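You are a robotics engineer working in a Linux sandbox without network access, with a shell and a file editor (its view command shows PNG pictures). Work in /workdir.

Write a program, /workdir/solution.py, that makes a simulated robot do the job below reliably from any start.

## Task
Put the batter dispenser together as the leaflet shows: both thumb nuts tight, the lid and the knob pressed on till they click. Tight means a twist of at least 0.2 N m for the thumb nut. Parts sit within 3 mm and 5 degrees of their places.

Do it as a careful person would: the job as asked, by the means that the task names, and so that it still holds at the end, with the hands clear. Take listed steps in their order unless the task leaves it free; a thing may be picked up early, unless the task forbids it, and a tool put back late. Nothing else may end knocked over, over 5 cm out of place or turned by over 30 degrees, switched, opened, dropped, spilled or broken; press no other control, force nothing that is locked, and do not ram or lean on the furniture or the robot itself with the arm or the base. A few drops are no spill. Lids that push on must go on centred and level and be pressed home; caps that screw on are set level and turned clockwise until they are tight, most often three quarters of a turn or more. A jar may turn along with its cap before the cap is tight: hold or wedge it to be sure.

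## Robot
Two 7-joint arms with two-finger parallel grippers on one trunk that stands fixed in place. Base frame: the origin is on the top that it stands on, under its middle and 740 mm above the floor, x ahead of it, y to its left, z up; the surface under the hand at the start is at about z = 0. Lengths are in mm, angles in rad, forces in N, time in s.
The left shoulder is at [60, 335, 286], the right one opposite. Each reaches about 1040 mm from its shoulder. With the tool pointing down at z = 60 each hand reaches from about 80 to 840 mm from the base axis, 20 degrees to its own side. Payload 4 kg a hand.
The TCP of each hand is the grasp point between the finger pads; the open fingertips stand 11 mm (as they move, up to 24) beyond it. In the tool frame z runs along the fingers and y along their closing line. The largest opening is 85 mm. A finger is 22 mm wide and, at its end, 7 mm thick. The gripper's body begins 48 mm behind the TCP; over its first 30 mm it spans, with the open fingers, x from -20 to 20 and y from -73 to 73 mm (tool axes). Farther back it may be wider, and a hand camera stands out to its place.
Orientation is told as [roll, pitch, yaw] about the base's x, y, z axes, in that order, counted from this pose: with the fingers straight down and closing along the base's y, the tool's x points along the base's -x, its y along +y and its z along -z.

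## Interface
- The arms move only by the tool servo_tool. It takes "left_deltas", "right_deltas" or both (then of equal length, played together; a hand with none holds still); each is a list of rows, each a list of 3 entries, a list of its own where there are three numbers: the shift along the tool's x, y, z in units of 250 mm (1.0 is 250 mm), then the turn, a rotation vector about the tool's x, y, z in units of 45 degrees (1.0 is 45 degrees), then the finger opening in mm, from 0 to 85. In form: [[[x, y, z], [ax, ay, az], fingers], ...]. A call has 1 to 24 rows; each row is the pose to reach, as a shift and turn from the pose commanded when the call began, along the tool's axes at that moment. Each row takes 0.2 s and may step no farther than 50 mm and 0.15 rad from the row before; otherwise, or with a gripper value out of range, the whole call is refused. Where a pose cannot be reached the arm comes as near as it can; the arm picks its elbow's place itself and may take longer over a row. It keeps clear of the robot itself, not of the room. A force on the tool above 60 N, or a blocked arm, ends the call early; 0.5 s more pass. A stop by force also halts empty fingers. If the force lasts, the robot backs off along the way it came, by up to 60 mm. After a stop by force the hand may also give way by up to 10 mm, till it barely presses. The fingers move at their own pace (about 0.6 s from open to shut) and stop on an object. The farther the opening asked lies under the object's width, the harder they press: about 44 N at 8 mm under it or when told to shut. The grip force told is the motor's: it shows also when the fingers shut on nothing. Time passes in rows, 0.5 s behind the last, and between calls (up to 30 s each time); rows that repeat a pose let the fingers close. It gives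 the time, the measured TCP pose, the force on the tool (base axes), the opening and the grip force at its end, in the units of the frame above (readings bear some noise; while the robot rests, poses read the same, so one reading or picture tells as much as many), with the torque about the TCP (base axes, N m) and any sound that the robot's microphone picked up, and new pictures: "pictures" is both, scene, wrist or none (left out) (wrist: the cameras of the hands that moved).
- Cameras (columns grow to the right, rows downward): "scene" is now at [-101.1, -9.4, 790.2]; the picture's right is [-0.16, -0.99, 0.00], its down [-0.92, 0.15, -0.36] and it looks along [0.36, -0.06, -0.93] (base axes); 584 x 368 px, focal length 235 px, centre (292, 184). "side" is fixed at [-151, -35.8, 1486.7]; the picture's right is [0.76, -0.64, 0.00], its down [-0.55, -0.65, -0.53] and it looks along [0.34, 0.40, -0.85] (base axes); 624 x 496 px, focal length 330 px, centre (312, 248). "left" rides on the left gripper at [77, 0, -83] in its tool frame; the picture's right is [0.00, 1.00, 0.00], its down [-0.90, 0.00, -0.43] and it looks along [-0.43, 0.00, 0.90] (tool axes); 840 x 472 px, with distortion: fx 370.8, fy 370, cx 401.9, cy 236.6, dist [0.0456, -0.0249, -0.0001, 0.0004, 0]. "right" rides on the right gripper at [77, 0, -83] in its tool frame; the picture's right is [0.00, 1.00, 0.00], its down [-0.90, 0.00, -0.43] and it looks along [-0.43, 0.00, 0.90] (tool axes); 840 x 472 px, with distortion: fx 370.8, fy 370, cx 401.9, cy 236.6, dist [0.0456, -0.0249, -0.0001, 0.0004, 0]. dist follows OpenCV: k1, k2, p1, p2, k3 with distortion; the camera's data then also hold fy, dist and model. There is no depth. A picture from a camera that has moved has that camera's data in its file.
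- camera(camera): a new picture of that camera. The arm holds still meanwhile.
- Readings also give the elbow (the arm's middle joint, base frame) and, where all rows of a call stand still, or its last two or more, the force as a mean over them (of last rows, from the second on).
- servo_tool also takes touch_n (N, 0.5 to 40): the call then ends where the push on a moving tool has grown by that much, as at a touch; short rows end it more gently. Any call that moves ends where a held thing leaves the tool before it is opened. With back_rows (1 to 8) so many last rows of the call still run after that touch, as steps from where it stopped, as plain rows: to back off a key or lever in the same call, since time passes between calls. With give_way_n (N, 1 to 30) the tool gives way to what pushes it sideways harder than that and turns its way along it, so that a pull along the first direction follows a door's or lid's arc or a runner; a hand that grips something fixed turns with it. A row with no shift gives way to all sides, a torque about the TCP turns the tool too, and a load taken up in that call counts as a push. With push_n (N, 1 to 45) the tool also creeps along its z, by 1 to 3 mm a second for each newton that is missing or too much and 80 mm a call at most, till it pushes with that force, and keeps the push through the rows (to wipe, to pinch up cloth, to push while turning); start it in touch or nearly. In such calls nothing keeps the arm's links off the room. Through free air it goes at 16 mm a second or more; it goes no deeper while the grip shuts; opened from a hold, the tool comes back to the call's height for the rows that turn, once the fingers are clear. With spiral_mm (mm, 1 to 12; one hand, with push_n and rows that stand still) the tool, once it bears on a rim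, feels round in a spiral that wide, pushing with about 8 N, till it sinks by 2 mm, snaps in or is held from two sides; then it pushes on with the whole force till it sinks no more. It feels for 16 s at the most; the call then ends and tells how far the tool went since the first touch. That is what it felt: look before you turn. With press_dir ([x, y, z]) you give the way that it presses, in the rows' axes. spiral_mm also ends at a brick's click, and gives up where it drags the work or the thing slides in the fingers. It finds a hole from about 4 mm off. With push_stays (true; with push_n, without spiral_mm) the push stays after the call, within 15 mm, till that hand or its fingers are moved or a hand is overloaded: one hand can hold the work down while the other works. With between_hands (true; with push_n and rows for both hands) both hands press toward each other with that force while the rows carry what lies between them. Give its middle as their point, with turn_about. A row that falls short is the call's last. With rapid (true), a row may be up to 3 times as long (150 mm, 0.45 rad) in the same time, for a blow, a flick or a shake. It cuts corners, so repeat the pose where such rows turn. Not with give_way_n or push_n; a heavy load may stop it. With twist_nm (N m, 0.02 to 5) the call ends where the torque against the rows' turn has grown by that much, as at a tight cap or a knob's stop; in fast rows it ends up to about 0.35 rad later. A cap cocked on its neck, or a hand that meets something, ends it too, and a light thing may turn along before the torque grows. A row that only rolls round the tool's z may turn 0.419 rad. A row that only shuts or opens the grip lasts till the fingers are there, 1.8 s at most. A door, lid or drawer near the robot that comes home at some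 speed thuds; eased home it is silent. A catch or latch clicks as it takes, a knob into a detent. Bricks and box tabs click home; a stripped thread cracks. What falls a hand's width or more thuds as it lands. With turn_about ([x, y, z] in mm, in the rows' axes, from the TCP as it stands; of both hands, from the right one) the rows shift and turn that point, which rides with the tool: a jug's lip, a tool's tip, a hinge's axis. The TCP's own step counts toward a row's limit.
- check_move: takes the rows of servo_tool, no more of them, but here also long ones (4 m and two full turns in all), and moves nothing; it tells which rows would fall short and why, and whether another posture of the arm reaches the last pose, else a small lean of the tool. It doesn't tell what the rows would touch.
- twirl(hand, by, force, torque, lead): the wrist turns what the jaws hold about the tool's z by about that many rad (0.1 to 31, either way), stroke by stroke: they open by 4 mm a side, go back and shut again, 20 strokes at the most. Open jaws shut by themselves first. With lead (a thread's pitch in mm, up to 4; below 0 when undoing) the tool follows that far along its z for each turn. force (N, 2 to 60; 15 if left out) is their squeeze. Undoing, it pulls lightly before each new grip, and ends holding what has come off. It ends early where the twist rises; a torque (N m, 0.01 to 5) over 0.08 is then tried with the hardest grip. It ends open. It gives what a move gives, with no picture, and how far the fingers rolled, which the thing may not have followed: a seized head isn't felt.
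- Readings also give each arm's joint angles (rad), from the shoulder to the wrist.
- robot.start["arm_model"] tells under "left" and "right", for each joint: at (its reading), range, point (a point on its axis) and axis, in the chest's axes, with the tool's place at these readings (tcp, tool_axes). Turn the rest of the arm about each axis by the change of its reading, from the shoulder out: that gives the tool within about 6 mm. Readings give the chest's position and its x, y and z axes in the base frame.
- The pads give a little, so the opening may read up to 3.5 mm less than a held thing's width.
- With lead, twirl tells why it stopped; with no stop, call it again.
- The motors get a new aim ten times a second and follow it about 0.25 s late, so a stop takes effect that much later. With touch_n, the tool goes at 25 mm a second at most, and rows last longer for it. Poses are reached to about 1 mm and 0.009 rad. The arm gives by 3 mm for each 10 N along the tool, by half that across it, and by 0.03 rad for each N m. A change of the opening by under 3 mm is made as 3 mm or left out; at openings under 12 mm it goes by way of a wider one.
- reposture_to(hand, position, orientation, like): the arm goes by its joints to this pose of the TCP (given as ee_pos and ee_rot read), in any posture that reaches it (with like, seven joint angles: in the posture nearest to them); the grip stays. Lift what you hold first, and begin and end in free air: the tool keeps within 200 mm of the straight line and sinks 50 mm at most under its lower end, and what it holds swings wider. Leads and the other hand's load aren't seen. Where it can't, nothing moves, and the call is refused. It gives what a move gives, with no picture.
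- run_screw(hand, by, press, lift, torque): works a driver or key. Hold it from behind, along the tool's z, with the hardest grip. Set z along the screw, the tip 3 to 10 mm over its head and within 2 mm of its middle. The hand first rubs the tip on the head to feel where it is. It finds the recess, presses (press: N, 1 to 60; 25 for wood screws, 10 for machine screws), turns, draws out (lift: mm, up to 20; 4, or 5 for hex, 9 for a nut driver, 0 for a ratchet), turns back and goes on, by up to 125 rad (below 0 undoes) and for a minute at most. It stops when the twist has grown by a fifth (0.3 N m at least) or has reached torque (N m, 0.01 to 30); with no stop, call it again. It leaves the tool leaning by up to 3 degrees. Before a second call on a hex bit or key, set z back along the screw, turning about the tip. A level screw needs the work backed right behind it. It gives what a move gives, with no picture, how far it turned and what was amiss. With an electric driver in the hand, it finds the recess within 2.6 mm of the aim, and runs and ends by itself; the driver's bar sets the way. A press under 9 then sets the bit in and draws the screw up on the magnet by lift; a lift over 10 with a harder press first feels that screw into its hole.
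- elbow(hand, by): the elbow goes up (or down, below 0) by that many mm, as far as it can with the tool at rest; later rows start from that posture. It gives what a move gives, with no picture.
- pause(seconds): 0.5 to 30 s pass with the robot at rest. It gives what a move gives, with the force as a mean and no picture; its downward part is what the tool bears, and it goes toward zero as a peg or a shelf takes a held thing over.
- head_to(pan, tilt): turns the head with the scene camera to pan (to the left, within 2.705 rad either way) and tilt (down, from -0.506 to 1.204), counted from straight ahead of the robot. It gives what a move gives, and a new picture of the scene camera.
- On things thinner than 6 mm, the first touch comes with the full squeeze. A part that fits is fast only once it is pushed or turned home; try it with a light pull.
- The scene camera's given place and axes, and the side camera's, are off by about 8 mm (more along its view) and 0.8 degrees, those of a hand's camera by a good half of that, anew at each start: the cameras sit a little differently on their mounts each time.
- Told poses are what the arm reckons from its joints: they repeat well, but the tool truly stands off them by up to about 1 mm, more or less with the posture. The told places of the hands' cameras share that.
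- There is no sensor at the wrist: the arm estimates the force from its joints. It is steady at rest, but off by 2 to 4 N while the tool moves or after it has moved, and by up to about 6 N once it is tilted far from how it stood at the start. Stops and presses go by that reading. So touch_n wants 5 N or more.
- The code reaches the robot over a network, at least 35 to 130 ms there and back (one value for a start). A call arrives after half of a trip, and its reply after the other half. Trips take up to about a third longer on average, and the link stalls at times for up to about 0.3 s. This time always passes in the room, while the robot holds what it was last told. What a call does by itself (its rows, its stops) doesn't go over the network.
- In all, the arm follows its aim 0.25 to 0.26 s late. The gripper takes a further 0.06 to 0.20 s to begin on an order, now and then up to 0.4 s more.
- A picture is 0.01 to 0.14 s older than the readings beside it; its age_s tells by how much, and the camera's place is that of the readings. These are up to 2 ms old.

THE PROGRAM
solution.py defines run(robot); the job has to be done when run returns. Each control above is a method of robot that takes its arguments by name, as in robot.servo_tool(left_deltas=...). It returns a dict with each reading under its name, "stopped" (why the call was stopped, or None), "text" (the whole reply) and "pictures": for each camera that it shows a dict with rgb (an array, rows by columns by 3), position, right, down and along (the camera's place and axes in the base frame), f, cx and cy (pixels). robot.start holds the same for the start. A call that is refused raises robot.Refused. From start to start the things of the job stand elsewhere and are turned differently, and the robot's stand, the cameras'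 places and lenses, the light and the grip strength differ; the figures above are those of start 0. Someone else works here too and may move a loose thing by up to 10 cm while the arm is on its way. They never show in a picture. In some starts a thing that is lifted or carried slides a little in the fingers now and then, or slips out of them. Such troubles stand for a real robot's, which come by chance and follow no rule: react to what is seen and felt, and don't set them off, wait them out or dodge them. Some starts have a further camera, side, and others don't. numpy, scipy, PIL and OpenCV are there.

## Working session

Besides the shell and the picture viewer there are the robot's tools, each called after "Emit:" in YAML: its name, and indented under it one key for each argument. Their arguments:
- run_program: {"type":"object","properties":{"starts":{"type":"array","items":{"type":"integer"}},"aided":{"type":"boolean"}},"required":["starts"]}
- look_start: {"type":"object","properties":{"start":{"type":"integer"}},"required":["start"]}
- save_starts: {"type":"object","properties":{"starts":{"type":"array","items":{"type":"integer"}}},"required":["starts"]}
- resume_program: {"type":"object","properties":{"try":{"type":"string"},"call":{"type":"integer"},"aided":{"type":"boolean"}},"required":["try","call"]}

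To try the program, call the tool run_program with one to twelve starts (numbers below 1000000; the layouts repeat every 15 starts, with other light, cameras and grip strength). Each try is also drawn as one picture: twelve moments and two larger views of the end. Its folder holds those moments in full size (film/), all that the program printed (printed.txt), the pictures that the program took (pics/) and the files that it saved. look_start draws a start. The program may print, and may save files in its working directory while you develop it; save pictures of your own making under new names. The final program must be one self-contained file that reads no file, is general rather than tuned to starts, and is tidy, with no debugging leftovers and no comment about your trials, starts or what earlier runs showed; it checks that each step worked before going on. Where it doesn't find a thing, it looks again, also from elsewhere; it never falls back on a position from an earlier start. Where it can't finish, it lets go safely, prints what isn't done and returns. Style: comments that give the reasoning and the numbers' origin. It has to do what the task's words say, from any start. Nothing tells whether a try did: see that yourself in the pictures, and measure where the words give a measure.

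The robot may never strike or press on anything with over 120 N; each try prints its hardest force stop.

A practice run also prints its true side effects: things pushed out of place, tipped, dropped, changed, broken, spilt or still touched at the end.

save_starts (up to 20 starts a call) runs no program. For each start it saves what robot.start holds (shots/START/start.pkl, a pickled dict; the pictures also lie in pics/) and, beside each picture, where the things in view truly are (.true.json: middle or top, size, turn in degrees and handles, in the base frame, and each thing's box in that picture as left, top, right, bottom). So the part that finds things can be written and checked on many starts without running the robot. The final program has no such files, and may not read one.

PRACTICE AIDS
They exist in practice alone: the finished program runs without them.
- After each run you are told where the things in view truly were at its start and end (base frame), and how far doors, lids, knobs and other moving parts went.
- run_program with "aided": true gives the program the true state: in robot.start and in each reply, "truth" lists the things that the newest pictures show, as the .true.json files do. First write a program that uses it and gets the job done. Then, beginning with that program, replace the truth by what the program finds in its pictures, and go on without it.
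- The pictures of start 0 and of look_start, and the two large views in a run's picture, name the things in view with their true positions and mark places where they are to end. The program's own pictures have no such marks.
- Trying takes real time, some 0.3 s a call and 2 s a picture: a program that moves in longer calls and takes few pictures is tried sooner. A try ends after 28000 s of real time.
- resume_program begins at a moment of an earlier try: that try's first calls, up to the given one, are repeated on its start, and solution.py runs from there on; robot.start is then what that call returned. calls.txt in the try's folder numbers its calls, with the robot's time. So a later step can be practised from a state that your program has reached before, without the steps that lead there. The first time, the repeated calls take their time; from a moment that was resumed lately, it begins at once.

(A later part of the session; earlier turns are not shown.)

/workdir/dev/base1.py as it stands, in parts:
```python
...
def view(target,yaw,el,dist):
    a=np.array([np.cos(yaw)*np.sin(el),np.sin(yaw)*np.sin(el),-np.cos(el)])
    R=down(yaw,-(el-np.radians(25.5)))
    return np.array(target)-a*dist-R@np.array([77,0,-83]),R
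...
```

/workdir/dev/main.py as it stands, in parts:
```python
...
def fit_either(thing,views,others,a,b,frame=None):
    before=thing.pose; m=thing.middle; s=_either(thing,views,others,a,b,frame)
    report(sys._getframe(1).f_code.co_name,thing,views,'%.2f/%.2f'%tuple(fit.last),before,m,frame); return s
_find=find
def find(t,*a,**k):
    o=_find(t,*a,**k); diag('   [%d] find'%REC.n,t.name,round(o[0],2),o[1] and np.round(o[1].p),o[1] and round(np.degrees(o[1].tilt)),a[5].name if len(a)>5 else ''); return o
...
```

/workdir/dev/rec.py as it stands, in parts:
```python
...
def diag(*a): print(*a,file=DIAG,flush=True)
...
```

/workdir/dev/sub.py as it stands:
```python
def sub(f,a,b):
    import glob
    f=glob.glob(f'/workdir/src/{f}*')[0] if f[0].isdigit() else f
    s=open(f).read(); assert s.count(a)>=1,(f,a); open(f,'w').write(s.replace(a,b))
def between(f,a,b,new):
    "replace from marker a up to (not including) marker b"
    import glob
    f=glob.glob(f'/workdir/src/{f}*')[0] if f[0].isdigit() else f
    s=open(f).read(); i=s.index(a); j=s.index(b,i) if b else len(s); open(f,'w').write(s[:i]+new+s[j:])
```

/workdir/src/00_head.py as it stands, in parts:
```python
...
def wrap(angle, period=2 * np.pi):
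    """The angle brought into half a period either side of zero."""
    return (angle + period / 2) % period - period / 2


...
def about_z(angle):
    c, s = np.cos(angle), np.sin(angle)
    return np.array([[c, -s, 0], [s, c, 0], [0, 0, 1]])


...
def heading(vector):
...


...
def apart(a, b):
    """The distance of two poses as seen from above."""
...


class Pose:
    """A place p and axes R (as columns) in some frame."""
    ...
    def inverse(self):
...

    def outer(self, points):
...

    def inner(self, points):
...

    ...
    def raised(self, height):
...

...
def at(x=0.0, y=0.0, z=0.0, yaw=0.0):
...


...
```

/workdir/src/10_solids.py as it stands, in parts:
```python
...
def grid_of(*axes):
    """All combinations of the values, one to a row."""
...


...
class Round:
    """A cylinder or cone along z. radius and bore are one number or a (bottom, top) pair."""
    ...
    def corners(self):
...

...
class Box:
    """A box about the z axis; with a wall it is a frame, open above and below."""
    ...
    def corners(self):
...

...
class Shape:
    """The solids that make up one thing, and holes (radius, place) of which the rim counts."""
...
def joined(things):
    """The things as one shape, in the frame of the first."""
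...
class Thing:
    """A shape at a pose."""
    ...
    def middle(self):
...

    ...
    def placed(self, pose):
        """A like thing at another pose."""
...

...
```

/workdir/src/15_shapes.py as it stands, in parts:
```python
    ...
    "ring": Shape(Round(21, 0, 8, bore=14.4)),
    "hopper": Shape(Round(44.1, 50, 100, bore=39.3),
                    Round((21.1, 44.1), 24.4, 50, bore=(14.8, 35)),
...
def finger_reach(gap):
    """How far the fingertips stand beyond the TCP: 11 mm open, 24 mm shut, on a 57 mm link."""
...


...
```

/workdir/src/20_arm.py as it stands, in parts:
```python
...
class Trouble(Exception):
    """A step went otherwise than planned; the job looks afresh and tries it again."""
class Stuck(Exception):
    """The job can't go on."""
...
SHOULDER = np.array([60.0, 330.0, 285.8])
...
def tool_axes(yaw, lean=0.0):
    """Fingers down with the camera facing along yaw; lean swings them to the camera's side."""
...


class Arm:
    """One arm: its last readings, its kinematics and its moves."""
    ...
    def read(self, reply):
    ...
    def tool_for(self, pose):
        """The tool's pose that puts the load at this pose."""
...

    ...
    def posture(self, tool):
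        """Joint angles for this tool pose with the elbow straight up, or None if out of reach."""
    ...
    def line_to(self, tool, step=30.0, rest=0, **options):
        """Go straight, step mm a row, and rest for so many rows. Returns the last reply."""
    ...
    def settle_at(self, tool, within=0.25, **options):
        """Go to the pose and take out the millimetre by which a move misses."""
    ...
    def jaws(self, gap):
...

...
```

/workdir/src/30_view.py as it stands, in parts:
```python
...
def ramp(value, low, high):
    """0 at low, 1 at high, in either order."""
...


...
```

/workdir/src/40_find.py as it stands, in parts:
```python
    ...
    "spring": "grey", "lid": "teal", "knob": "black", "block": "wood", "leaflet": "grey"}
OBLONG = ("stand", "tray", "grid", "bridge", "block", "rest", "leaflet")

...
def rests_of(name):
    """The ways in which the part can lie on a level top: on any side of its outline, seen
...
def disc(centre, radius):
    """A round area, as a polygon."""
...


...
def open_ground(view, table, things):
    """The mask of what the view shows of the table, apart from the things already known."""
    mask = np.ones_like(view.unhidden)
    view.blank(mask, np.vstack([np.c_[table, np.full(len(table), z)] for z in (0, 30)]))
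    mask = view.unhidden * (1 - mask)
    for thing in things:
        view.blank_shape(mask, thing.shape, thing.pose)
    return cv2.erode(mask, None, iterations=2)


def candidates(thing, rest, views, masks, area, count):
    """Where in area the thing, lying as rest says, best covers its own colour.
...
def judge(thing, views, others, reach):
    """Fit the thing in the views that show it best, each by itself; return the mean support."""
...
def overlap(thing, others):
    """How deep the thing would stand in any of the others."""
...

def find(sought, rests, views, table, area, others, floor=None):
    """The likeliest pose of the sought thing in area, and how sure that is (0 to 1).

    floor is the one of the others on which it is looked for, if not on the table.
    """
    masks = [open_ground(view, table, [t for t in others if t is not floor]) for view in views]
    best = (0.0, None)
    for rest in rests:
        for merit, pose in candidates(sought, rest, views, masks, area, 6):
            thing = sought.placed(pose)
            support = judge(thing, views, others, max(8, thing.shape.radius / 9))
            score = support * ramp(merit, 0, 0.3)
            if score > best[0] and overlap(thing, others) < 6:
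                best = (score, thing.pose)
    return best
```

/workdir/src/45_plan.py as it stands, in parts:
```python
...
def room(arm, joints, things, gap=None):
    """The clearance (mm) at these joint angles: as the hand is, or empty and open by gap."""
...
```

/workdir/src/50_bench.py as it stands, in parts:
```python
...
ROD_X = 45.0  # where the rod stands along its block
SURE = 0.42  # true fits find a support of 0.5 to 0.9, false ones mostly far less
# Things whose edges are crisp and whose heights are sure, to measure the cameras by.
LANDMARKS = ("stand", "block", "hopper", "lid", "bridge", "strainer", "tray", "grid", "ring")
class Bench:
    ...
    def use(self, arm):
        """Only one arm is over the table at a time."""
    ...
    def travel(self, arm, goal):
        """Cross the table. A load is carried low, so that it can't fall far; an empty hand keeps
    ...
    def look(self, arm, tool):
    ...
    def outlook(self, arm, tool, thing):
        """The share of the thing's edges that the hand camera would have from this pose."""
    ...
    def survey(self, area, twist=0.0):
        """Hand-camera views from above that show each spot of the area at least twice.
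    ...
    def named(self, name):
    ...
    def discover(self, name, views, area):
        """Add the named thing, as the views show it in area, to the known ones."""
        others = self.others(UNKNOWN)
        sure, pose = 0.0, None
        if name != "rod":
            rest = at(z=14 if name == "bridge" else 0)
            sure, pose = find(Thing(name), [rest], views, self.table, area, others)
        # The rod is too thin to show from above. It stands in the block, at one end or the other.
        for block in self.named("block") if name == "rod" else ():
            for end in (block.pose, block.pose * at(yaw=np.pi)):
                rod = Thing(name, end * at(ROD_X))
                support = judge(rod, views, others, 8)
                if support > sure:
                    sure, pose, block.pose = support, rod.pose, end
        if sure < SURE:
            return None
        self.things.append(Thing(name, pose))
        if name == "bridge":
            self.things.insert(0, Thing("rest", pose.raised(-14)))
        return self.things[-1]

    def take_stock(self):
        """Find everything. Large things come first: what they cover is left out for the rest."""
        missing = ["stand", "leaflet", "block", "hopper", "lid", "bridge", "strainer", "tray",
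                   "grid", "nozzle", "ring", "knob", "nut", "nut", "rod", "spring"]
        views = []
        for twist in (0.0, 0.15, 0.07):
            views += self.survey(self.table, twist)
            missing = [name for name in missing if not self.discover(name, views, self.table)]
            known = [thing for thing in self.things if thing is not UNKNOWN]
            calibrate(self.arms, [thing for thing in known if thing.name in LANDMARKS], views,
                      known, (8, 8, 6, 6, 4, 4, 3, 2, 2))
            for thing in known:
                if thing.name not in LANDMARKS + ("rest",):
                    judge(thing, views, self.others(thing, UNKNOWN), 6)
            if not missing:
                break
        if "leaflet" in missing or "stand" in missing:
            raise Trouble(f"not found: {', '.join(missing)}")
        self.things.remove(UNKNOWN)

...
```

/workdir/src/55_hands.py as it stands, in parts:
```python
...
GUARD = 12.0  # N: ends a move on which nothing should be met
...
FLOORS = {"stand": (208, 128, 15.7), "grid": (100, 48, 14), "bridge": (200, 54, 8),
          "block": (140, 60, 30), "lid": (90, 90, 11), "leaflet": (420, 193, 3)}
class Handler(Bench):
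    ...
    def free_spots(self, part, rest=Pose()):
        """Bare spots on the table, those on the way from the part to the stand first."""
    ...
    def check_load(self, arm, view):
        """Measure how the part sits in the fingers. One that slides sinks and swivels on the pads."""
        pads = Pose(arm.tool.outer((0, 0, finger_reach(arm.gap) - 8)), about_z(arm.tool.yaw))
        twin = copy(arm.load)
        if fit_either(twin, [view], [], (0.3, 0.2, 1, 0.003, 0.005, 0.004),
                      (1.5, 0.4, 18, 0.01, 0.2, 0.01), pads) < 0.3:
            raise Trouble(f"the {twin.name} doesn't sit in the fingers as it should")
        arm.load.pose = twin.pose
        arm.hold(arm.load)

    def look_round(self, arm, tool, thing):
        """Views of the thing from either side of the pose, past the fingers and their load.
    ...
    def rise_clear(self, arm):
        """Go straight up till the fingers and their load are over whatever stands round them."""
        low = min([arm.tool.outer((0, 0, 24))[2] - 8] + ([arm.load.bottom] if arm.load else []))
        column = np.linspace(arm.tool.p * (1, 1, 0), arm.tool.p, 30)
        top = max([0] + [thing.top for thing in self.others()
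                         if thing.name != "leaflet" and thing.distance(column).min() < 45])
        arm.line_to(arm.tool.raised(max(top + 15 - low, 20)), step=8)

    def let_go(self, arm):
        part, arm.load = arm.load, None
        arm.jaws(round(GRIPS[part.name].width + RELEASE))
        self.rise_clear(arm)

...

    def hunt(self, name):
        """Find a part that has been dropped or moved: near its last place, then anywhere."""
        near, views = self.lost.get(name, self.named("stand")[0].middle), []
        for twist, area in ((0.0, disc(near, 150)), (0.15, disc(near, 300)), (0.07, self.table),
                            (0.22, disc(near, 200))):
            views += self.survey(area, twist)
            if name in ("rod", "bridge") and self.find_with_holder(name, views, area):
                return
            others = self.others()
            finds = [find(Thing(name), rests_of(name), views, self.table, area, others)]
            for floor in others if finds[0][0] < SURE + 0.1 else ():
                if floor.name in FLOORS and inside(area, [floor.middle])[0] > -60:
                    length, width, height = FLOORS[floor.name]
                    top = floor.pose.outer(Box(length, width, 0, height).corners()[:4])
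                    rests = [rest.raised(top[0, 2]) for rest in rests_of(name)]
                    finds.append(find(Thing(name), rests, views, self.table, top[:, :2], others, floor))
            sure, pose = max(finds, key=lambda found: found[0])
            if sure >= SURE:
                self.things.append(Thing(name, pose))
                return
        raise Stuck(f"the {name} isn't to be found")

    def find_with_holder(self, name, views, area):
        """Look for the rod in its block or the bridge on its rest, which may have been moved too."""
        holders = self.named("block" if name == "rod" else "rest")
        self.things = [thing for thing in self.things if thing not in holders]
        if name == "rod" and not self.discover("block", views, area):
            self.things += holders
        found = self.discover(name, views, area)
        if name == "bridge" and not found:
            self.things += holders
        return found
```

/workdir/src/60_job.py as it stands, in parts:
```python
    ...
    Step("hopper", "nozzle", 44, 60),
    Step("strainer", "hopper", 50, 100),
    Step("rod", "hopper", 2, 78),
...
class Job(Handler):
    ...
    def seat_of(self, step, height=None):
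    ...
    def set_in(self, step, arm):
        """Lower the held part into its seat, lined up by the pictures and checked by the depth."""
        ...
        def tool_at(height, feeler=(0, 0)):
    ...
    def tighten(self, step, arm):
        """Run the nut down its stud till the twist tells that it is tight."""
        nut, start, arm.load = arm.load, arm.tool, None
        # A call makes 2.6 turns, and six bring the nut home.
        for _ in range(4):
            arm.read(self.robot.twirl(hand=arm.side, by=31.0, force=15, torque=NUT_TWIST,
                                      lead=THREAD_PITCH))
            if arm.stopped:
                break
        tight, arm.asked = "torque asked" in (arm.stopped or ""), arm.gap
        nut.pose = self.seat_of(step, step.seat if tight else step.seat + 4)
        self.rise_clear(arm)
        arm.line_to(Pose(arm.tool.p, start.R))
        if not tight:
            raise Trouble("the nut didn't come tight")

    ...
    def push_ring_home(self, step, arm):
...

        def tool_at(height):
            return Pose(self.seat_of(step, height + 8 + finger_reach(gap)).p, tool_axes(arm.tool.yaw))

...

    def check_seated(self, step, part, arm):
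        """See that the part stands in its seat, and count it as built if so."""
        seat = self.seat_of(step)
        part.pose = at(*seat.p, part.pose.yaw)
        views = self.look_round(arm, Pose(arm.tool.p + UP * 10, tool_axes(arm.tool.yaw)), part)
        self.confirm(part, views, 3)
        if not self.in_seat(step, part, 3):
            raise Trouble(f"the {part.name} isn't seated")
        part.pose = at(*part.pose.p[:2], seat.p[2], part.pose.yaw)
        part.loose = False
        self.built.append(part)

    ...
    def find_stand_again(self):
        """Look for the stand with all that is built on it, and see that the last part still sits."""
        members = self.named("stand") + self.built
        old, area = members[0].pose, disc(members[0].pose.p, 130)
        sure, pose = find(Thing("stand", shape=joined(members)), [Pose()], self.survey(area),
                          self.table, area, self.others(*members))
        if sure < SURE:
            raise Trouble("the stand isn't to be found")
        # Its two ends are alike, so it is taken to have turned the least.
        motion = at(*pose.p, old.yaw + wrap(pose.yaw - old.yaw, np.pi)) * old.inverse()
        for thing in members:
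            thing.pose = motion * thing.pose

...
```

```bash
cd /workdir && for f in dev/lib.py dev/rec.py dev/main.py dev/resume.py dev/d.sh dev/show.py dev/sub.py dev/dry.py dev/dry.sh dev/build.sh dev/exp7.py; do echo "#### $f"; cat $f; done; ls; ls tries 2>/dev/null | tail -20
```

```text
#### dev/lib.py
import pickle,glob,sys,time,types
def load(*names):
    return ''.join(open(f).read() for f in sorted(glob.glob('/workdir/src/*.py')) if not names or f.split('/')[-1][:2] in names)
exec(load())
np.set_printoptions(suppress=True,precision=2,linewidth=200)
NAMES={'dispenser stand':'stand','drip tray':'tray','drip grid':'grid','bridge plate':'bridge','nozzle':'nozzle','seal ring':'ring','hopper':'hopper','strainer':'strainer','valve rod':'rod','spring':'spring','thumb nut':'nut','hopper lid':'lid','lift knob':'knob','leaflet':'leaflet','drying block':'block','wooden rest':'rest'}
class FakeRobot:
    Refused=Exception
    def __init__(s,start): s.start=start
def fake_arm(read,side,mount):
    read=dict(read); read.setdefault('text',''); read.setdefault('stopped',None)
    a=Arm(FakeRobot(read),side); a.mount=mount; return a
def entry_view(e,mounts):
    p=dict(e['pic'])
    if 'png' in p: p['rgb']=cv2.imdecode(p['png'],1)
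    v=View(p,fake_arm(e['read'],e['cam'],mounts[e['cam']]) if e['cam'] in('left','right') else None); v.entry=e; v.rgb=p['rgb']; return v
def newmounts(): return {'left':np.zeros(6),'right':np.zeros(6)}
def log(run): return pickle.load(open(glob.glob(f'/workdir/runs/{run}*/log.pkl')[0],'rb'))
def true_things(truth):
    out=[]
    for t in truth or []:
        if t['name'] in NAMES and t['tilt']<3:
            out.append(Thing(NAMES[t['name']],at(t['centre'][0],t['centre'][1],t['foot_top_z'][0],np.radians(t['yaw']))))
    return out
def shot_views(n):
    import json
    s=pickle.load(open(f'/workdir/shots/{n}/start.pkl','rb')); out=[]
    for cam in('left','right','scene'):
        d=json.load(open(f'/workdir/shots/{n}/pics/000_{cam}.true.json')); d=d if isinstance(d,list) else d['things']
        out.append(entry_view(dict(pic=s['pictures'][cam],cam=cam,read=s,truth=d),newmounts()))
    return out
def draw(v,things,sc=2,c=None,half=None,mask=True,hidden=()):
    im=np.clip((v.tone**2-8)[...,::-1]*1.25,0,255).astype(np.uint8)
    if mask:
        cs,_=cv2.findContours((v.free>0.5).astype(np.uint8),cv2.RETR_LIST,cv2.CHAIN_APPROX_NONE); cv2.drawContours(im,cs,-1,(255,0,255),1)
    im=cv2.resize(im,None,fx=sc,fy=sc,interpolation=cv2.INTER_CUBIC)
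    for t in things:
        P,T=t.shape.edges(t.pose.inner(v.camera.p),max(1.5,np.linalg.norm(t.middle-v.camera.p)/80)); P=t.pose.outer(P); P=P[v.shows(P,list(things)+list(hidden))]
        for u in v.project(P): cv2.circle(im,tuple(np.round((u+.5)*sc-.5).astype(int)),1,(0,255,255),-1)
    if c is not None:
        u=v.project(np.array(c,float))*sc; im=cv2.getRectSubPix(im,(2*half,2*half),(float(u[0]),float(u[1])))
    return im
def sheet(ims,cols,f='/workdir/pics/m.png'):
    h=max(i.shape[0] for i in ims); w=max(i.shape[1] for i in ims)
    ims=[cv2.copyMakeBorder(i,0,h-i.shape[0],0,w-i.shape[1],0) for i in ims]
    while len(ims)%cols: ims.append(ims[0]*0)
    cv2.imwrite(f,np.vstack([np.hstack(ims[r:r+cols]) for r in range(0,len(ims),cols)]))
def refine(views,poses,make,x0,others=lambda v:[],reaches=(3,3,2,2,2,2),prior=0.3):
    x=np.array(x0,float)
    for w in reaches:
        A=np.eye(len(x))*prior; b=prior*(np.array(x0)-x)
        for v,po in zip(views,poses):
            t=Thing('x',po,make(x)); e=Edges(v,t,others(v))
            if e.share<0.2: continue
            eye=po.inner(v.camera.p); sp=max(4*e.pixel,t.shape.radius/40); P=t.shape.edges(eye,sp)[0]
            idx=np.array([np.abs(P-q).sum(1).argmin() for q in e.points]); miss,wt=e.peaks(w); J=[]
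            for k in range(len(x)):
                for eps in(1e-4,-1e-4):
                    y=x.copy(); y[k]+=eps; Q=make(y).edges(eye,sp)[0]
                    if len(Q)==len(P): break
                J.append((((Q-P)[idx]@po.R.T)*e.by_thing[:,:3]).sum(1)/eps if len(Q)==len(P) else 0*miss)
            J=np.array(J).T; A+=J.T*wt@J; b+=J.T@(wt*miss)
        x+=np.linalg.solve(A,b)
    return x
#### dev/rec.py


# ---- development recorder
import pickle, time, traceback, sys, base64
DIAG=open('diag.txt','w')
def diag(*a): print(*a,file=DIAG,flush=True)
TRUE_NAMES={'dispenser stand':'stand','drip tray':'tray','drip grid':'grid','bridge plate':'bridge','nozzle':'nozzle','seal ring':'ring','hopper':'hopper','strainer':'strainer','valve rod':'rod','spring':'spring','thumb nut':'nut','hopper lid':'lid','lift knob':'knob','leaflet':'leaflet','drying block':'block','wooden rest':'rest'}
class Recorder:
    def __init__(s, robot):
        s._r=robot; s.start=robot.start; s.Refused=robot.Refused; s.log=[]; s.n=0; s.last=dict(robot.start); s.truth=[]; s.tag=''
    def __getattr__(s,name):
        f=getattr(s._r,name)
        def call(**kw):
            s.n+=1
            d=f(**kw)
            if d.get('pictures'): s.truth=d.get('truth') or []
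            s.last.update({k:v for k,v in d.items() if k not in('pictures','truth')})
            side='left' if 'left_deltas' in kw or kw.get('hand')=='left' else 'right'
            for l in d['text'].split('\n'):
                if not l.startswith(('t:','left_','right_','chest','head pan','left joints','right joints','truth')) and l.strip():
                    diag('   [%d] NOTE'%s.n,l.split('; the commanded')[0][:200],'| z',d[side+'_ee_pos'][2],'F',d[side+'_contact_force'],'M',d[side+'_moment'],'gap',d[side+'_finger_gap'])
            for cam,p in (d.get('pictures') or {}).items():
                q=dict(p); q['png']=cv2.imencode('.png',q.pop('rgb'))[1]
                job=s.__dict__.get('job')
                s.log.append(dict(n=s.n,cam=cam,pic=q,truth=d.get('truth'),tag=s.tag,state=job and state_of(job),read={k:v for k,v in s.last.items() if k not in('pictures','text','arm_model','truth')}))
            return d
        return call
    def save(s): pickle.dump(s.log,open('log.pkl','wb'))
def state_of(job):
    T=[t for t in job.things if t is not UNKNOWN]
    return dict(things=[(t.name,t.pose.p.tolist(),t.pose.R.tolist(),t.loose) for t in T],built=[T.index(t) for t in job.built if t in T],table=None if job.table is None else job.table.tolist(),
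        mounts={a.side:a.mount.tolist() for a in job.arms},tuned=[a.side for a in job.tuned],busy=job.busy and job.busy.side,load={a.side:T.index(a.load) for a in job.arms if a.load in T})
def restore(job,st):
    job.things=[]
    for n,p,R,l in st['things']:
        job.things.append(Thing(n,Pose(p,R))); job.things[-1].loose=l
    job.built=[job.things[i] for i in st['built']]; job.table=np.array(st['table'])
    for a in job.arms:
        a.mount[:]=st['mounts'][a.side]
        if a.side in st['tuned']: job.tuned.append(a)
        if a.side==st['busy']: job.busy=a
#### dev/main.py
RESUME=None; SKIP=()
def versus(thing):
    T=[t for t in REC.truth if TRUE_NAMES.get(t['name'])==thing.name]
    if not T: return ''
    t=min(T,key=lambda t:np.linalg.norm(thing.middle-t['centre']))
    return 'err %s%s'%(np.round(thing.middle-t['centre'],1),' truetilt %s'%t['tilt'] if t['tilt'] else '')
_fit=fit
def fit(thing,views,others,spread,frame=None):
    before=thing.pose; m=thing.middle; s=_fit(thing,views,others,spread,frame); f=sys._getframe(1); caller=f.f_code.co_name
    if caller=='fit_either': fit.last=fit.last[-1:]+[s]
    elif caller!='judge': report(caller,thing,views,'%.2f'%s,before,m,frame)
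    return s
fit.last=[]
def report(caller,thing,views,s,before,m,frame):
    axes=frame.R if frame else np.eye(3)
    diag('   [%d] %s %s x%d sup %s moved %s %s at %s %s %s'%(REC.n,caller,thing.name,len(views),s,np.round((thing.middle-m)@axes,1),np.round(np.degrees(rotvec_of(thing.pose.R@before.R.T))@axes,1),np.round(thing.pose.p,1),'tilt %.1f'%np.degrees(thing.pose.tilt) if thing.pose.tilt>.01 else '',versus(thing)))
_either=fit_either
def fit_either(thing,views,others,a,b,frame=None):
    before=thing.pose; m=thing.middle; s=_either(thing,views,others,a,b,frame)
    report(sys._getframe(1).f_code.co_name,thing,views,'%.2f/%.2f'%tuple(fit.last),before,m,frame); return s
_find=find
def find(t,*a,**k):
    o=_find(t,*a,**k); diag('   [%d] find'%REC.n,t.name,round(o[0],2),o[1] and np.round(o[1].p),o[1] and round(np.degrees(o[1].tilt)),a[5].name if len(a)>5 else ''); return o
def traced(cls,name,after=None):
    f=getattr(cls,name)
    def g(self,*a,**k):
        REC.tag=name
        try: o=f(self,*a,**k)
        except Trouble as e: diag('   [%d] %s raised %s: %s'%(REC.n,name,type(e).__name__,e)); raise
        if after: after(self,o,*a)
        return o
    setattr(cls,name,g)
traced(Job,'take',lambda s,o,part,plan:diag('   [%d] took'%REC.n,part.name,plan.arm.side,'lean',round(np.degrees(np.pi-plan.hold.tilt)),'gap',plan.arm.gap))
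traced(Job,'tune_camera',lambda s,o,arm:diag('   mount',arm.side,np.round(arm.mount[:3],2),np.round(arm.mount[3:]*1000,1)))
traced(Job,'take_stock',lambda s,o:[diag('   mount',a.side,np.round(a.mount[:3],2),np.round(a.mount[3:]*1000,1)) for a in s.arms])
traced(Job,'set_in',lambda s,o,step,arm:diag('   [%d] set in, over seat by'%REC.n,np.round(s.seat_of(step).inner(arm.load.pose.p),1)))
for n in('tighten','press','check_seated','hunt','recover'): traced(Job,n)
_do=Job.do
def do(self,step):
    diag('== step',STEPS.index(step),step.part,'call',REC.n,'t',round(REC.last['t']),'real',round(time.time()-T0))
    if not any(a.load for a in self.arms): pickle.dump((STEPS.index(step),state_of(self)),open('ck_%d.pkl'%REC.n,'wb'))
    return _do(self,step)
Job.do=do
def run(robot):
    global REC,T0
    REC=Recorder(robot); T0=time.time(); np.set_printoptions(suppress=True,precision=2,linewidth=200)
    job=REC.job=Job(REC); first=0
    try:
        if RESUME:
            first,st,REC.n=RESUME; restore(job,st)
        else:
            job.open_up(); job.take_stock()
        for step in STEPS[first:]:
            if step.part not in SKIP: job.persevere(step)
        job.travel(job.busy,job.parking(job.busy))
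        print('ALL DONE')
    except Exception as e:
        diag(traceback.format_exc()); print('FAILED after',len(job.built),repr(e))
    print('real',round(time.time()-T0),'cpu',round(time.process_time())); REC.save()
#### dev/resume.py
import sys,pickle,glob,subprocess
run,n=sys.argv[1],int(sys.argv[2])
first,st=pickle.load(open(glob.glob(f'/workdir/runs/{run}*/ck_{n}.pkl')[0],'rb'))
subprocess.run('sh /workdir/dev/build.sh dev/rec.py dev/main.py',shell=True)
open('/workdir/solution.py','a').write(f'\nRESUME={(first,st,n)!r}\n')
#### dev/d.sh
# d.sh run from-pattern [lines]
cat /workdir/runs/$1*/diag.txt | sed -n "/$2/,\$p" | grep -v '^ *File\|^ *[~^]\+$\|^    [a-z]\|strokes:' | sed 's/  */ /g; s/the force on the tool changed by as much as was asked/touch/; s/stopped in row \([0-9]*\) ([a-z]* hand)/r\1/; s/\[ /[/g; s/-0\. /0 /g; s/\. / /g; s/\.\]/]/g; s/ M \[[^]]*\]//' | cut -c1-170 | head -${3:-60}
#### dev/show.py
# show.py run n1 n2 ... : the logged pictures of those calls, with the program's model of that moment drawn in
exec(open('/workdir/dev/lib.py').read())
L=log(sys.argv[1]); ims=[]; sc=float(__import__('os').environ.get('SC',.75))
for k,e in enumerate(L):
    if str(e['n']) in sys.argv[2:]:
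        st=e['state']; v=entry_view(e,{k:np.array(m) for k,m in st['mounts'].items()})
        T=[Thing(n,Pose(p,R)) for n,p,R,l in st['things']]
        im=draw(v,T if not __import__('os').environ.get('RAW') else [],1 if sc<=1 else 2,mask=False); f=sc if sc<=1 else sc/2; im=cv2.resize(im,None,fx=f,fy=f,interpolation=cv2.INTER_AREA); cv2.putText(im,str(e['n']),(5,20),0,.6,(0,0,255),2); ims.append(im)
sheet(ims,min(len(ims),int(1900/840/sc)))
#### dev/sub.py
def sub(f,a,b):
    import glob
    f=glob.glob(f'/workdir/src/{f}*')[0] if f[0].isdigit() else f
    s=open(f).read(); assert s.count(a)>=1,(f,a); open(f,'w').write(s.replace(a,b))
def between(f,a,b,new):
    "replace from marker a up to (not including) marker b"
    import glob
    f=glob.glob(f'/workdir/src/{f}*')[0] if f[0].isdigit() else f
    s=open(f).read(); i=s.index(a); j=s.index(b,i) if b else len(s); open(f,'w').write(s[:i]+new+s[j:])
#### dev/dry.py
exec(open('/workdir/dev/lib.py').read()); exec(open('/workdir/dev/kin.py').read())
src=open('/workdir/dev/layouts.py').read().split('\n',1)[1].split("if __name__")[0]; exec(src)
View=lambda *a:None
def full_layout(n):
    T=layout(n); N=[t.name for t in T]; g=lambda k:T[N.index(k)]
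    if 'rest' not in N: T.append(Thing('rest',g('bridge').pose.raised(-14)))
    if 'block' not in N: T.append(Thing('block',g('rod').pose*at(-45)))
    if 'leaflet' not in N: T.append(Thing('leaflet',at(172,52,0,np.radians(89))))
    if 'spring' not in N: T.append(Thing('spring',g('block').pose*at(-30,-80)))
    return T
class Dry(Job):
    def confirm(s,*a): pass
    def check_load(s,a,v): pass
    def sight_base(s,a,v): return s.named(a.base)[0].pose
    def tighten(s,a,b): s.let_go(b)
    def press(s,a): pass
    def travel(s,arm,goal):
        global route
        r0=route
        def r(*a):
            o=r0(*a)
            if arm.load: s.note.append('^%d'%(arm.links(o[1])[2]*arm.carry).p[2])
            return o
        route=r
        try: super().travel(arm,goal)
        finally: route=r0
    def take(s,part,plan):
        s.note.append('%s:%s%s'%(part.name[:3],plan.arm.side[0],round(np.degrees(np.pi-plan.hold.tilt)) or '')); s.robot.width=GRIPS[part.name].width
        return super().take(part,plan)
    def let_go(s,a): s.robot.width=0; super().let_go(a)
def fit(*a,**k): return 1
def calibrate(*a): pass
class K2(Kin):
    width=0
    def servo_tool(s,**kw):
        d=super().servo_tool(**kw); k='left' if 'left_deltas' in kw else 'right'
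        if not s.d[k+'_finger_gap']>s.width: d[k+'_finger_gap']=s.d[k+'_finger_gap']=s.width
        d[k+'_grip_force']=s.d[k+'_grip_force']=40
        return d
for n in map(int,sys.argv[1:]):
    r=K2(n); b=Dry(r); b.note=[]; t=time.time()
    table_outline=lambda v:disc(np.array([380,0.]),600)
    b.open_up(); b.things=full_layout(n); b.busy=b.arms[0]
    for st in STEPS:
        try: b.do(st)
        except Trouble as e:
            b.note.append('FAIL %s %s'%(st.part,e)); break
    print(n,' '.join(b.note),r.swings,round(r.path),'%.0fs'%(time.time()-t),flush=True)
#### dev/dry.sh
cd /workdir; (OMP_NUM_THREADS=1 python dev/dry.py 0 1 2 3 4 5 6 7 > /tmp/a.txt 2>&1 & OMP_NUM_THREADS=1 python dev/dry.py 8 9 10 11 12 13 14 > /tmp/b.txt 2>&1; wait); cat /tmp/a.txt /tmp/b.txt | cut -c1-330
#### dev/build.sh
cd /workdir; cat src/*.py "$@" > solution.py; python -c "import ast;ast.parse(open('solution.py').read())"
#### dev/exp7.py
def run(robot):
    global REC,T0
    REC=r=Recorder(robot); T0=time.time(); np.set_printoptions(suppress=True,precision=1,linewidth=200)
    job=r.job=Job(r); rng=np.random.default_rng(int(abs(robot.start['left_ee_pos'][0])))
    try:
        job.open_up(); job.take_stock(); job.tuned=list(job.arms)
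        for name in ('hopper','nozzle','nut','nut','knob','spring','rod','strainer','lid','ring','grid','tray','bridge'):
            parts=[t for t in job.named(name) if not hasattr(t,'dropped')]
            if not parts: continue
            part=parts[0]
            try:
                spots=job.free_spots(part,rests_of(name)[-1 if name!='rod' else 0])[:40]; spot=at(*spots[rng.integers(len(spots))].p[:2],0,part.pose.yaw)
                plan=job.plan(part,spot,60,0.6)
                if not plan: print('no plan',name); continue
                job.take(part,plan); arm=plan.arm; job.rise_clear(arm); h=rng.uniform(50,200)
                job.travel(arm,arm.tool_for(spot.raised(h)*job.facing(arm,spot,60,0)))
                arm.load=None; arm.asked=GRIPS[name].width+12; arm.line_to(arm.tool.turned(rng.normal(0,0.15,3)).shifted(level(rng.uniform(0,7))*20),step=10)
            except Trouble as e:
                print(name,e); arm=job.busy; arm.load=None; h=-1
            arm.jaws(85); r.tag='drop '+name; arm.view_from(Pose((*arm.tool.p[:2],300),tool_axes(arm.tool.yaw)))
            T=[t for t in r.truth if TRUE_NAMES.get(t['name'])==name]; part.dropped=True
            if T:
                t=min(T,key=lambda t:np.linalg.norm(np.array(t['centre'][:2])-arm.tool.p[:2]))
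                print(name,'h',round(h),'ran',round(np.linalg.norm(np.array(t['centre'][:2])-spot.p[:2])),t['centre'],'tilt',t['tilt'],'call',r.n)
                part.pose=at(*t['centre'][:2],0,np.radians(t['yaw']))
                if name=='rod': part.shape=Shape(Round(72,0,16))
                elif name=='hopper': part.shape=Shape(Round(60,0,100))
            else: print(name,'h',round(h),'not in view'); job.things.remove(part)
        r.tag='survey'; job.survey(job.table)
        for part in [t for t in job.things if hasattr(t,'dropped')]:
            for arm in sorted(job.arms,key=lambda a:np.linalg.norm(a.shoulder-part.pose.p)):
                try:
                    r.tag='close '+part.name; job.use(arm); job.look_round(arm,Pose(part.pose.p+UP*(part.top+70),tool_axes(heading(part.pose.p-arm.shoulder)+np.pi)),part); break
                except Trouble as e: print('close',part.name,e)
    except Exception: traceback.print_exc()
    r.save()
dev
pics
runs
shots
solution.py
src
start0
```

```bash
cd /workdir && ls runs | tail -12 && grep -h "check_load spring" runs/0[23]*/diag.txt | cut -c1-150 | head -20; grep -h -A8 "set in, over seat by.*21\.\|set in, over seat by.*22\." runs/030_start3/diag.txt | cut -c1-200 | head -12; nproc
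```

```text
022_start10
023_start10
024_start10
025_start10
026_start10
027_start10
028_start10
029_start10
030_start3
030_start5
031_start12
031_start4
   [277] check_load spring x1 sup 0.50/0.77 moved [ 0.1  0.2 -1.1] [  0.1 -10.9  -0. ] at [333.   92.9 274.1] tilt 11.1 err [ 0.5 -0.8 -2.2]
   [278] check_load spring x1 sup 0.74/0.70 moved [ 0.   0.1 -0.1] [ 0.  -0.1  0. ] at [382.  168.4 273.6] tilt 10.9 err [ 0.5 -0.2 -1.7]
   [281] check_load spring x1 sup 0.56/0.62 moved [-0.  -0.1  0.2] [-0.  0.  0.] at [403.  102.2 255.3]  err [ 0.2 -0.8 -1.7] truetilt 10
   [173] set in, over seat by [ 0.6 -0.4 21.2]
   [182] confirm ring x2 sup 0.75/0.77 moved [-0.2 -0.   0. ] [0. 0. 0.] at [402.9 103.   96. ]  err [-0.1 -0.   0. ]
== step 7 hopper call 182 t 340 real 182
   [185] confirm hopper x2 sup 0.66/0.66 moved [-0.1 -0.1 -0.2] [0. 0. 0.] at [223.7 -27.3  -0.2]  err [-0.3 -0.3 -0.2]
   [186] take hopper x1 sup 0.57 moved [ 0.1  0.3 -0.2] [0. 0. 0.] at [223.8 -27.   -0.4]  err [-0.2  0.  -0.4]
   [186] confirm hopper x3 sup 0.61/0.62 moved [0.  0.1 0. ] [0. 0. 0.] at [223.7 -27.3  -0.2]  err [-0.3 -0.3 -0.2]
   [191] took hopper left lean 0 gap 5.1
   [193] check_load hopper x1 sup 0.49/0.52 moved [ 0.5  0.5 -0.8] [0.1 0.1 0.2] at [336.5  91.3 144.4]  err [ 0.3  0.4 -0.6] truetilt 1
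   [194] check_load hopper x1 sup 0.53/0.54 moved [0.1 0.2 0.1] [ 0.  -0.1  0. ] at [384.2 167.4 144.3]  err [ 0.4  0.5 -0.7] truetilt 1
2
```

```bash
cd /workdir && cat > /tmp/e1.py <<'EOF'
exec(open('/workdir/dev/sub.py').read())
between('15','    "hopper": Shape(','    "strainer"','''    "hopper": Shape(Round((43, 44.1), 45.6, 100, bore=39.3),
                    Round((20, 39.3), 18, 50, bore=(14.8, 35)),
                    Round((21, 43), 18, 45.6, bore=(19, 39)), Round(21, 0, 18, bore=14.8)),
''')
sub('40','''    mask = view.unhidden * (1 - mask)
    for thing in things:
''','''    mask = view.unhidden * (1 - mask)
    # The outline is rough; the picture itself tells where the table ends.
    top = cv2.erode((view.layers["table"] * mask > 0.5).astype(np.uint8), None, iterations=2)
    if top.any():
        mask *= cv2.fillConvexPoly(np.zeros_like(mask), cv2.convexHull(cv2.findNonZero(top)), 1)
    for thing in things:
''')
between('40','def find(',None,'''def find(sought, rests, views, table, area, others, floor=None):
    """Where in area the sought thing may lie, as (how sure from 0 to 1, thing), the surest first.

    floor is the one of the others on which it is looked for, if not on the table.
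    """
    masks = [open_ground(view, table, [t for t in others if t is not floor]) for view in views]
    found = []
    for rest in rests:
        for merit, pose in candidates(sought, rest, views, masks, area, 8):
            thing = sought.placed(pose)
            support = judge(thing, views, others, max(8, thing.shape.radius / 9))
            if overlap(thing, others) < 6:
                found.append((support * ramp(merit, 0, 0.3), thing))
    return surest_first(found)


def surest_first(found):
    return sorted(found, key=lambda entry: -entry[0])


def if_sure(found):
    """The surest of the finds, if it is sure enough."""
    return next((thing for sure, thing in surest_first(found) if sure >= SURE), None)
''')
sub('40','''OBLONG = (''','''SURE = 0.42  # true fits find a support of 0.5 to 0.9, false ones mostly far less
OBLONG = (''')
sub('50','''SURE = 0.42  # true fits find a support of 0.5 to 0.9, false ones mostly far less
''','')
between('50','        sure, pose = 0.0, None\n        if name != "rod"','    def take_stock','''        if name == "rod":
            # It is too thin to show from above, but stands in the block, at one end or the other.
            rods = [Thing(name, block.pose * at(x)) for block in self.named("block")
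                    for x in (ROD_X, -ROD_X)]
            thing = if_sure([(judge(rod, views, others, 8), rod) for rod in rods])
        else:
            rest = at(z=14 if name == "bridge" else 0)
            thing = if_sure(find(Thing(name), [rest], views, self.table, area, others))
        if not thing:
            return None
        self.things.append(thing)
        if name == "bridge":
            self.things.insert(0, Thing("rest", thing.pose.raised(-14)))
        for block in self.named("block") if name == "rod" else ():
            if block.pose.inner(thing.pose.p)[0] < 0:
                block.pose = block.pose * at(yaw=np.pi)
        return thing

''')
between('55','    def hunt(self, name):','    def find_with_holder','''    def guesses(self, name, views, area):
        """Where in area the part may lie, any way up, on the table or on something flat."""
        others = self.others()
        found = find(Thing(name), rests_of(name), views, self.table, area, others)
        for floor in others:
            if floor.name in FLOORS:
                length, width, height = FLOORS[floor.name]
                top = floor.pose.outer(Box(length, width, 0, height).corners()[:4])
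                size, common = cv2.intersectConvexConvex(np.float32(top[:, :2]), np.float32(area))
                if size > 100:
                    rests = [rest.raised(top[0, 2]) for rest in rests_of(name)]
                    found += find(Thing(name), rests, views, self.table, common[:, 0], others, floor)
        return surest_first(found)

    def close_views(self, thing):
        """Views of the thing from close by, by the arm and from the side that can best get there."""
        options = []
        for arm in self.arms:
            obstacles, way = self.obstacles(arm), heading(thing.middle - arm.shoulder) + np.pi
            for roll, rise, lean in grid_of((0, -1.5, 1.5), (70, 140, 210, 280), (0, 0.5)):
                tool = Pose((*thing.middle[:2], thing.top), tool_axes(way + roll, lean))
                tool = Pose(tool.outer((0, 0, -rise)), tool.R)
                if room(arm, arm.posture(tool), obstacles) > 15:
                    worth = self.outlook(arm, tool, thing) * (1 - rise / 400 - lean / 4)
                    options.append((worth + 0.1 * (arm is self.busy), arm, tool))
        if not options:
            return []
        _, arm, tool = max(options, key=lambda option: option[0])
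        self.use(arm)
        return self.look_round(arm, tool, thing)

    def hunt(self, name):
        """Find a part that has been dropped or moved: near its last place, then anywhere.

        What the views from above suggest is believed only after a close look.
        """
        near, views, tried = self.lost.get(name, self.named("stand")[0].middle), [], []
        for twist, area in ((0.0, disc(near, 150)), (0.15, disc(near, 300)), (0.07, self.table),
                            (0.22, disc(near, 200))):
            views += self.survey(area, twist)
            if name in ("rod", "bridge") and self.find_with_holder(name, views, area):
                return
            looks = 3
            for sure, guess in self.guesses(name, views, area):
                if looks and sure > 0.15 and all(np.linalg.norm(guess.middle - spot) > 20 for spot in tried):
                    looks -= 1
                    tried.append(guess.middle)
                    part = if_sure(self.guesses(name, self.close_views(guess), disc(guess.middle, 25)))
                    if part:
                        return self.things.append(part)
        raise Stuck(f"the {name} isn't to be found")

''')
sub('55','''        twin = copy(arm.load)
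        if fit_either(twin, [view], [], (0.3, 0.2, 1, 0.003, 0.005, 0.004),
                      (1.5, 0.4, 18, 0.01, 0.2, 0.01), pads) < 0.3:''','''        twin = copy(arm.load)
        swivel = 0.0 if twin.name == "spring" else 0.2  # its slanting coils would feign one
        if fit_either(twin, [view], [], (0.3, 0.2, 1, 0.003, 0.005, 0.004),
                      (1.5, 0.4, 18, 0.01, swivel, 0.01), pads) < 0.3:''')
sub('55','''    def let_go(self, arm):''','''    def carry_over(self, arm):
        """Bring the load beside the stand close over the table, where it can't fall far."""
        part, stand, obstacles = arm.load, self.named("stand")[0].pose, self.obstacles(arm)
        for spot in self.free_spots(part)[:25]:
            swing = heading(spot.p - arm.shoulder) - heading(part.pose.p - arm.shoulder)
            pose = Pose(spot.p, about_z(swing) @ part.pose.R)
            tool = arm.tool_for(pose.raised(32 - part.placed(pose).bottom))
            if (apart(spot, stand) < apart(part.pose, stand) - 40
                    and room(arm, arm.posture(tool), obstacles) > 20):
                return self.travel(arm, tool)

    def let_go(self, arm):''')
sub('55','max(top + 15 - low, 20)','max(top + 15 - low, 32 - low, 10)')
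sub('60','''            self.rise_clear(arm)
            self.set_in(step, arm)''','''            self.rise_clear(arm)
            self.carry_over(arm)
            self.set_in(step, arm)''')
between('60','        def tool_at(height):\n            return Pose(self.seat_of(step, height + 8','    def check_seated','''        def tool_at(height, yaw):
            return Pose(self.seat_of(step, height + 8 + finger_reach(gap)).p, tool_axes(yaw))

        yaw = arm.tool.yaw
        for _ in range(3):
            arm.settle_at(tool_at(step.entry + 4, yaw), within=0.5)
            arm.line_to(tool_at(step.seat - 2, yaw), step=2, touch_n=GUARD)
            if arm.tool.p[2] < tool_at(step.seat + 2, yaw).p[2]:
                break
            # Push on its other two sides, turning the wrist toward its mid range.
            arm.line_to(tool_at(step.entry + 4, yaw), step=8)
            yaw += np.pi / 2 * np.sign(arm.joints[6] * arm.mirror)
        arm.jaws(48)
        self.rise_clear(arm)

''')
between('60','        sure, pose = find(Thing("stand", shape','        # Its two ends','''        whole = if_sure(find(Thing("stand", shape=joined(members)), [Pose()], self.survey(area),
                             self.table, area, self.others(*members)))
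        if not whole:
            raise Trouble("the stand isn't to be found")
''')
sub('60','motion = at(*pose.p, old.yaw + wrap(pose.yaw - old.yaw, np.pi)) * old.inverse()','motion = at(*whole.pose.p, old.yaw + wrap(whole.pose.yaw - old.yaw, np.pi)) * old.inverse()')
sub('/workdir/dev/main.py',"""o=_find(t,*a,**k); diag('   [%d] find'%REC.n,t.name,round(o[0],2),o[1] and np.round(o[1].p),o[1] and round(np.degrees(o[1].tilt)),a[5].name if len(a)>5 else ''); return o""","""o=_find(t,*a,**k); diag('   [%d] find'%REC.n,t.name,*['%.2f %s t%d |'%(s,np.round(x.middle),np.degrees(x.pose.tilt)) for s,x in o[:2]],a[5].name if len(a)>5 else ''); return o""")
EOF
python /tmp/e1.py && sed -n '/^\[17[3-9]\]/p' /dev/null; grep -h -B1 -A6 "\[173\] set in" runs/030_start3/diag.txt | cut -c1-220; python - <<'EOF'
exec(open('/workdir/dev/lib.py').read())
a=Arm.__new__(Arm)
for m in (1,-1):
    a.mirror=m; a.shoulder=SHOULDER*(1,m,1)
    print(m,[a.posture(Pose((400,100,150),tool_axes(y)))[6] for y in (2.5,3.0,3.5)])
EOF
```

```text
   [165] sight_base nozzle x3 sup 0.61 moved [-0.   0.  -0.1] [0. 0. 0.] at [403.1 103.   59.9]  err [ 0.1 -0.  -0.1]
   [173] set in, over seat by [ 0.6 -0.4 21.2]
   [182] confirm ring x2 sup 0.75/0.77 moved [-0.2 -0.   0. ] [0. 0. 0.] at [402.9 103.   96. ]  err [-0.1 -0.   0. ]
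== step 7 hopper call 182 t 340 real 182
   [185] confirm hopper x2 sup 0.66/0.66 moved [-0.1 -0.1 -0.2] [0. 0. 0.] at [223.7 -27.3  -0.2]  err [-0.3 -0.3 -0.2]
   [186] take hopper x1 sup 0.57 moved [ 0.1  0.3 -0.2] [0. 0. 0.] at [223.8 -27.   -0.4]  err [-0.2  0.  -0.4]
   [186] confirm hopper x3 sup 0.61/0.62 moved [0.  0.1 0. ] [0. 0. 0.] at [223.7 -27.3  -0.2]  err [-0.3 -0.3 -0.2]
   [191] took hopper left lean 0 gap 5.1
1 [np.float64(0.046833396106440384), np.float64(-0.45316660389355967), np.float64(-0.9531666038935597)]
-1 [np.float64(-1.5433459821941162), np.float64(-1.0433459821941162), np.float64(-0.5433459821941162)]
```

```bash
cd /workdir && sh dev/build.sh dev/rec.py dev/main.py && sh dev/dry.sh
```

```text
0 tra:l ^63 gri:l bri:l ^122 nut:l ^35 ^32 nut:l ^35 ^32 noz:r ^131 ^31 rin:r ^36 ^32 hop:r ^107 str:l ^31 ^207 rod:l ^70 ^31 spr:l ^32 ^82 lid:l20 ^31 ^31 kno:l ^31 ^106 85 26123 20s
1 tra:l ^113 gri:l ^68 ^32 bri:l ^72 nut:l nut:l11 ^32 nut:l noz:l11 ^57 ^56 rin:l ^36 ^107 hop:r ^31 str:l ^32 ^82 rod:l ^70 ^32 spr:l lid:l20 ^32 ^182 kno:l ^32 90 26560 21s
2 tra:l ^38 gri:l bri:l ^47 nut:l ^35 ^31 nut:l ^35 ^131 noz:l ^56 rin:l ^36 ^132 hop:l ^132 ^32 str:l20 ^257 str:l ^207 rod:l ^70 ^57 spr:l ^32 ^107 lid:l32 ^32 kno:l11 ^32 ^107 82 23372 21s
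3 tra:l ^63 ^31 gri:l ^31 ^32 bri:l ^72 ^56 nut:l nut:l5 ^34 nut:l noz:l11 ^56 ^32 rin:l ^35 ^56 hop:l ^32 str:l ^81 ^132 rod:l ^69 ^56 spr:l ^57 ^106 lid:r20 ^31 ^32 kno:l ^31 ^156 104 28144 22s
4 tra:l ^88 gri:l ^57 ^107 bri:l ^47 nut:l ^35 nut:l ^35 ^82 noz:l11 ^57 ^81 rin:l ^36 ^56 hop:l ^31 str:l ^32 ^31 rod:l ^70 ^57 spr:l ^57 lid:l ^32 ^57 kno:l 76 22022 17s
5 tra:l gri:l ^32 bri:l ^47 nut:l ^59 ^82 nut:l ^34 ^131 noz:l ^32 rin:l ^36 ^32 hop:r ^31 str:l ^182 ^207 rod:l ^69 ^31 spr:l ^32 ^107 lid:l ^57 ^81 kno:l ^32 ^31 86 25744 19s
6 tra:l ^38 gri:l ^56 bri:l ^67 nut:l ^34 nut:l ^35 ^131 noz:l20 ^334 ^131 rin:l ^36 ^32 hop:r ^32 str:l ^207 ^31 rod:l ^69 ^32 spr:l lid:l ^156 ^81 kno:l ^32 96 29127 23s
7 tra:l gri:l ^31 ^31 bri:l ^47 ^57 nut:l ^109 ^31 nut:l ^34 noz:l ^57 rin:l ^36 ^32 hop:l ^32 str:l ^57 ^157 rod:l ^70 ^57 spr:l ^32 ^82 lid:r ^31 kno:l20 ^31 ^131 89 25310 18s
8 tra:l ^38 gri:l ^32 bri:l ^47 nut:l ^35 ^57 nut:l ^135 ^32 noz:l32 ^107 ^57 rin:l ^36 hop:r ^132 str:l ^182 ^32 rod:l ^69 ^31 spr:l ^32 lid:l ^32 ^57 kno:l ^31 ^32 88 25697 21s
9 tra:l gri:l5 ^32 ^32 bri:l ^47 nut:l ^60 ^57 nut:l ^60 ^31 noz:l ^32 ^81 rin:l ^36 ^32 hop:l ^56 str:l ^82 ^81 rod:l ^70 ^57 spr:l ^31 lid:l20 ^31 ^81 kno:l ^31 ^32 82 22560 19s
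10 tra:l gri:l ^32 bri:l ^122 nut:r ^34 ^32 nut:r ^35 noz:r ^57 rin:r ^36 ^82 hop:r ^32 ^82 str:r ^31 ^57 rod:r ^70 ^57 spr:r ^32 lid:r ^32 ^57 kno:r5 ^107 81 23931 19s
11 tra:l ^113 gri:l ^32 ^31 bri:l ^147 nut:l ^34 ^57 nut:l ^34 ^131 noz:l rin:l ^36 ^82 hop:l ^157 ^31 str:l ^57 ^31 rod:l ^70 ^81 spr:l11 ^82 ^82 lid:r ^56 kno:l ^32 ^82 94 25726 20s
12 tra:r11 ^135 ^106 gri:l bri:l ^72 nut:l nut:l ^34 noz:l ^31 rin:l ^36 hop:l ^31 ^107 str:l ^81 ^82 rod:l ^70 ^57 spr:l ^32 ^132 lid:r ^31 ^81 kno:l ^31 ^156 91 27981 18s
13 tra:l ^38 gri:l ^32 ^32 bri:l ^47 nut:l ^35 nut:l ^35 ^132 noz:l rin:l ^35 ^32 hop:r ^32 str:l ^56 ^32 rod:l ^70 ^31 spr:l ^56 lid:l20 ^31 ^157 kno:l20 ^31 ^131 80 25367 20s
14 tra:l gri:l ^32 bri:l ^97 nut:l ^35 ^32 nut:l ^112 noz:l ^57 ^106 rin:l ^36 ^56 hop:l ^31 ^56 str:l ^31 ^81 rod:l ^70 ^81 spr:l20 ^156 lid:l ^32 kno:l5 ^32 ^106 86 22011 19s
```

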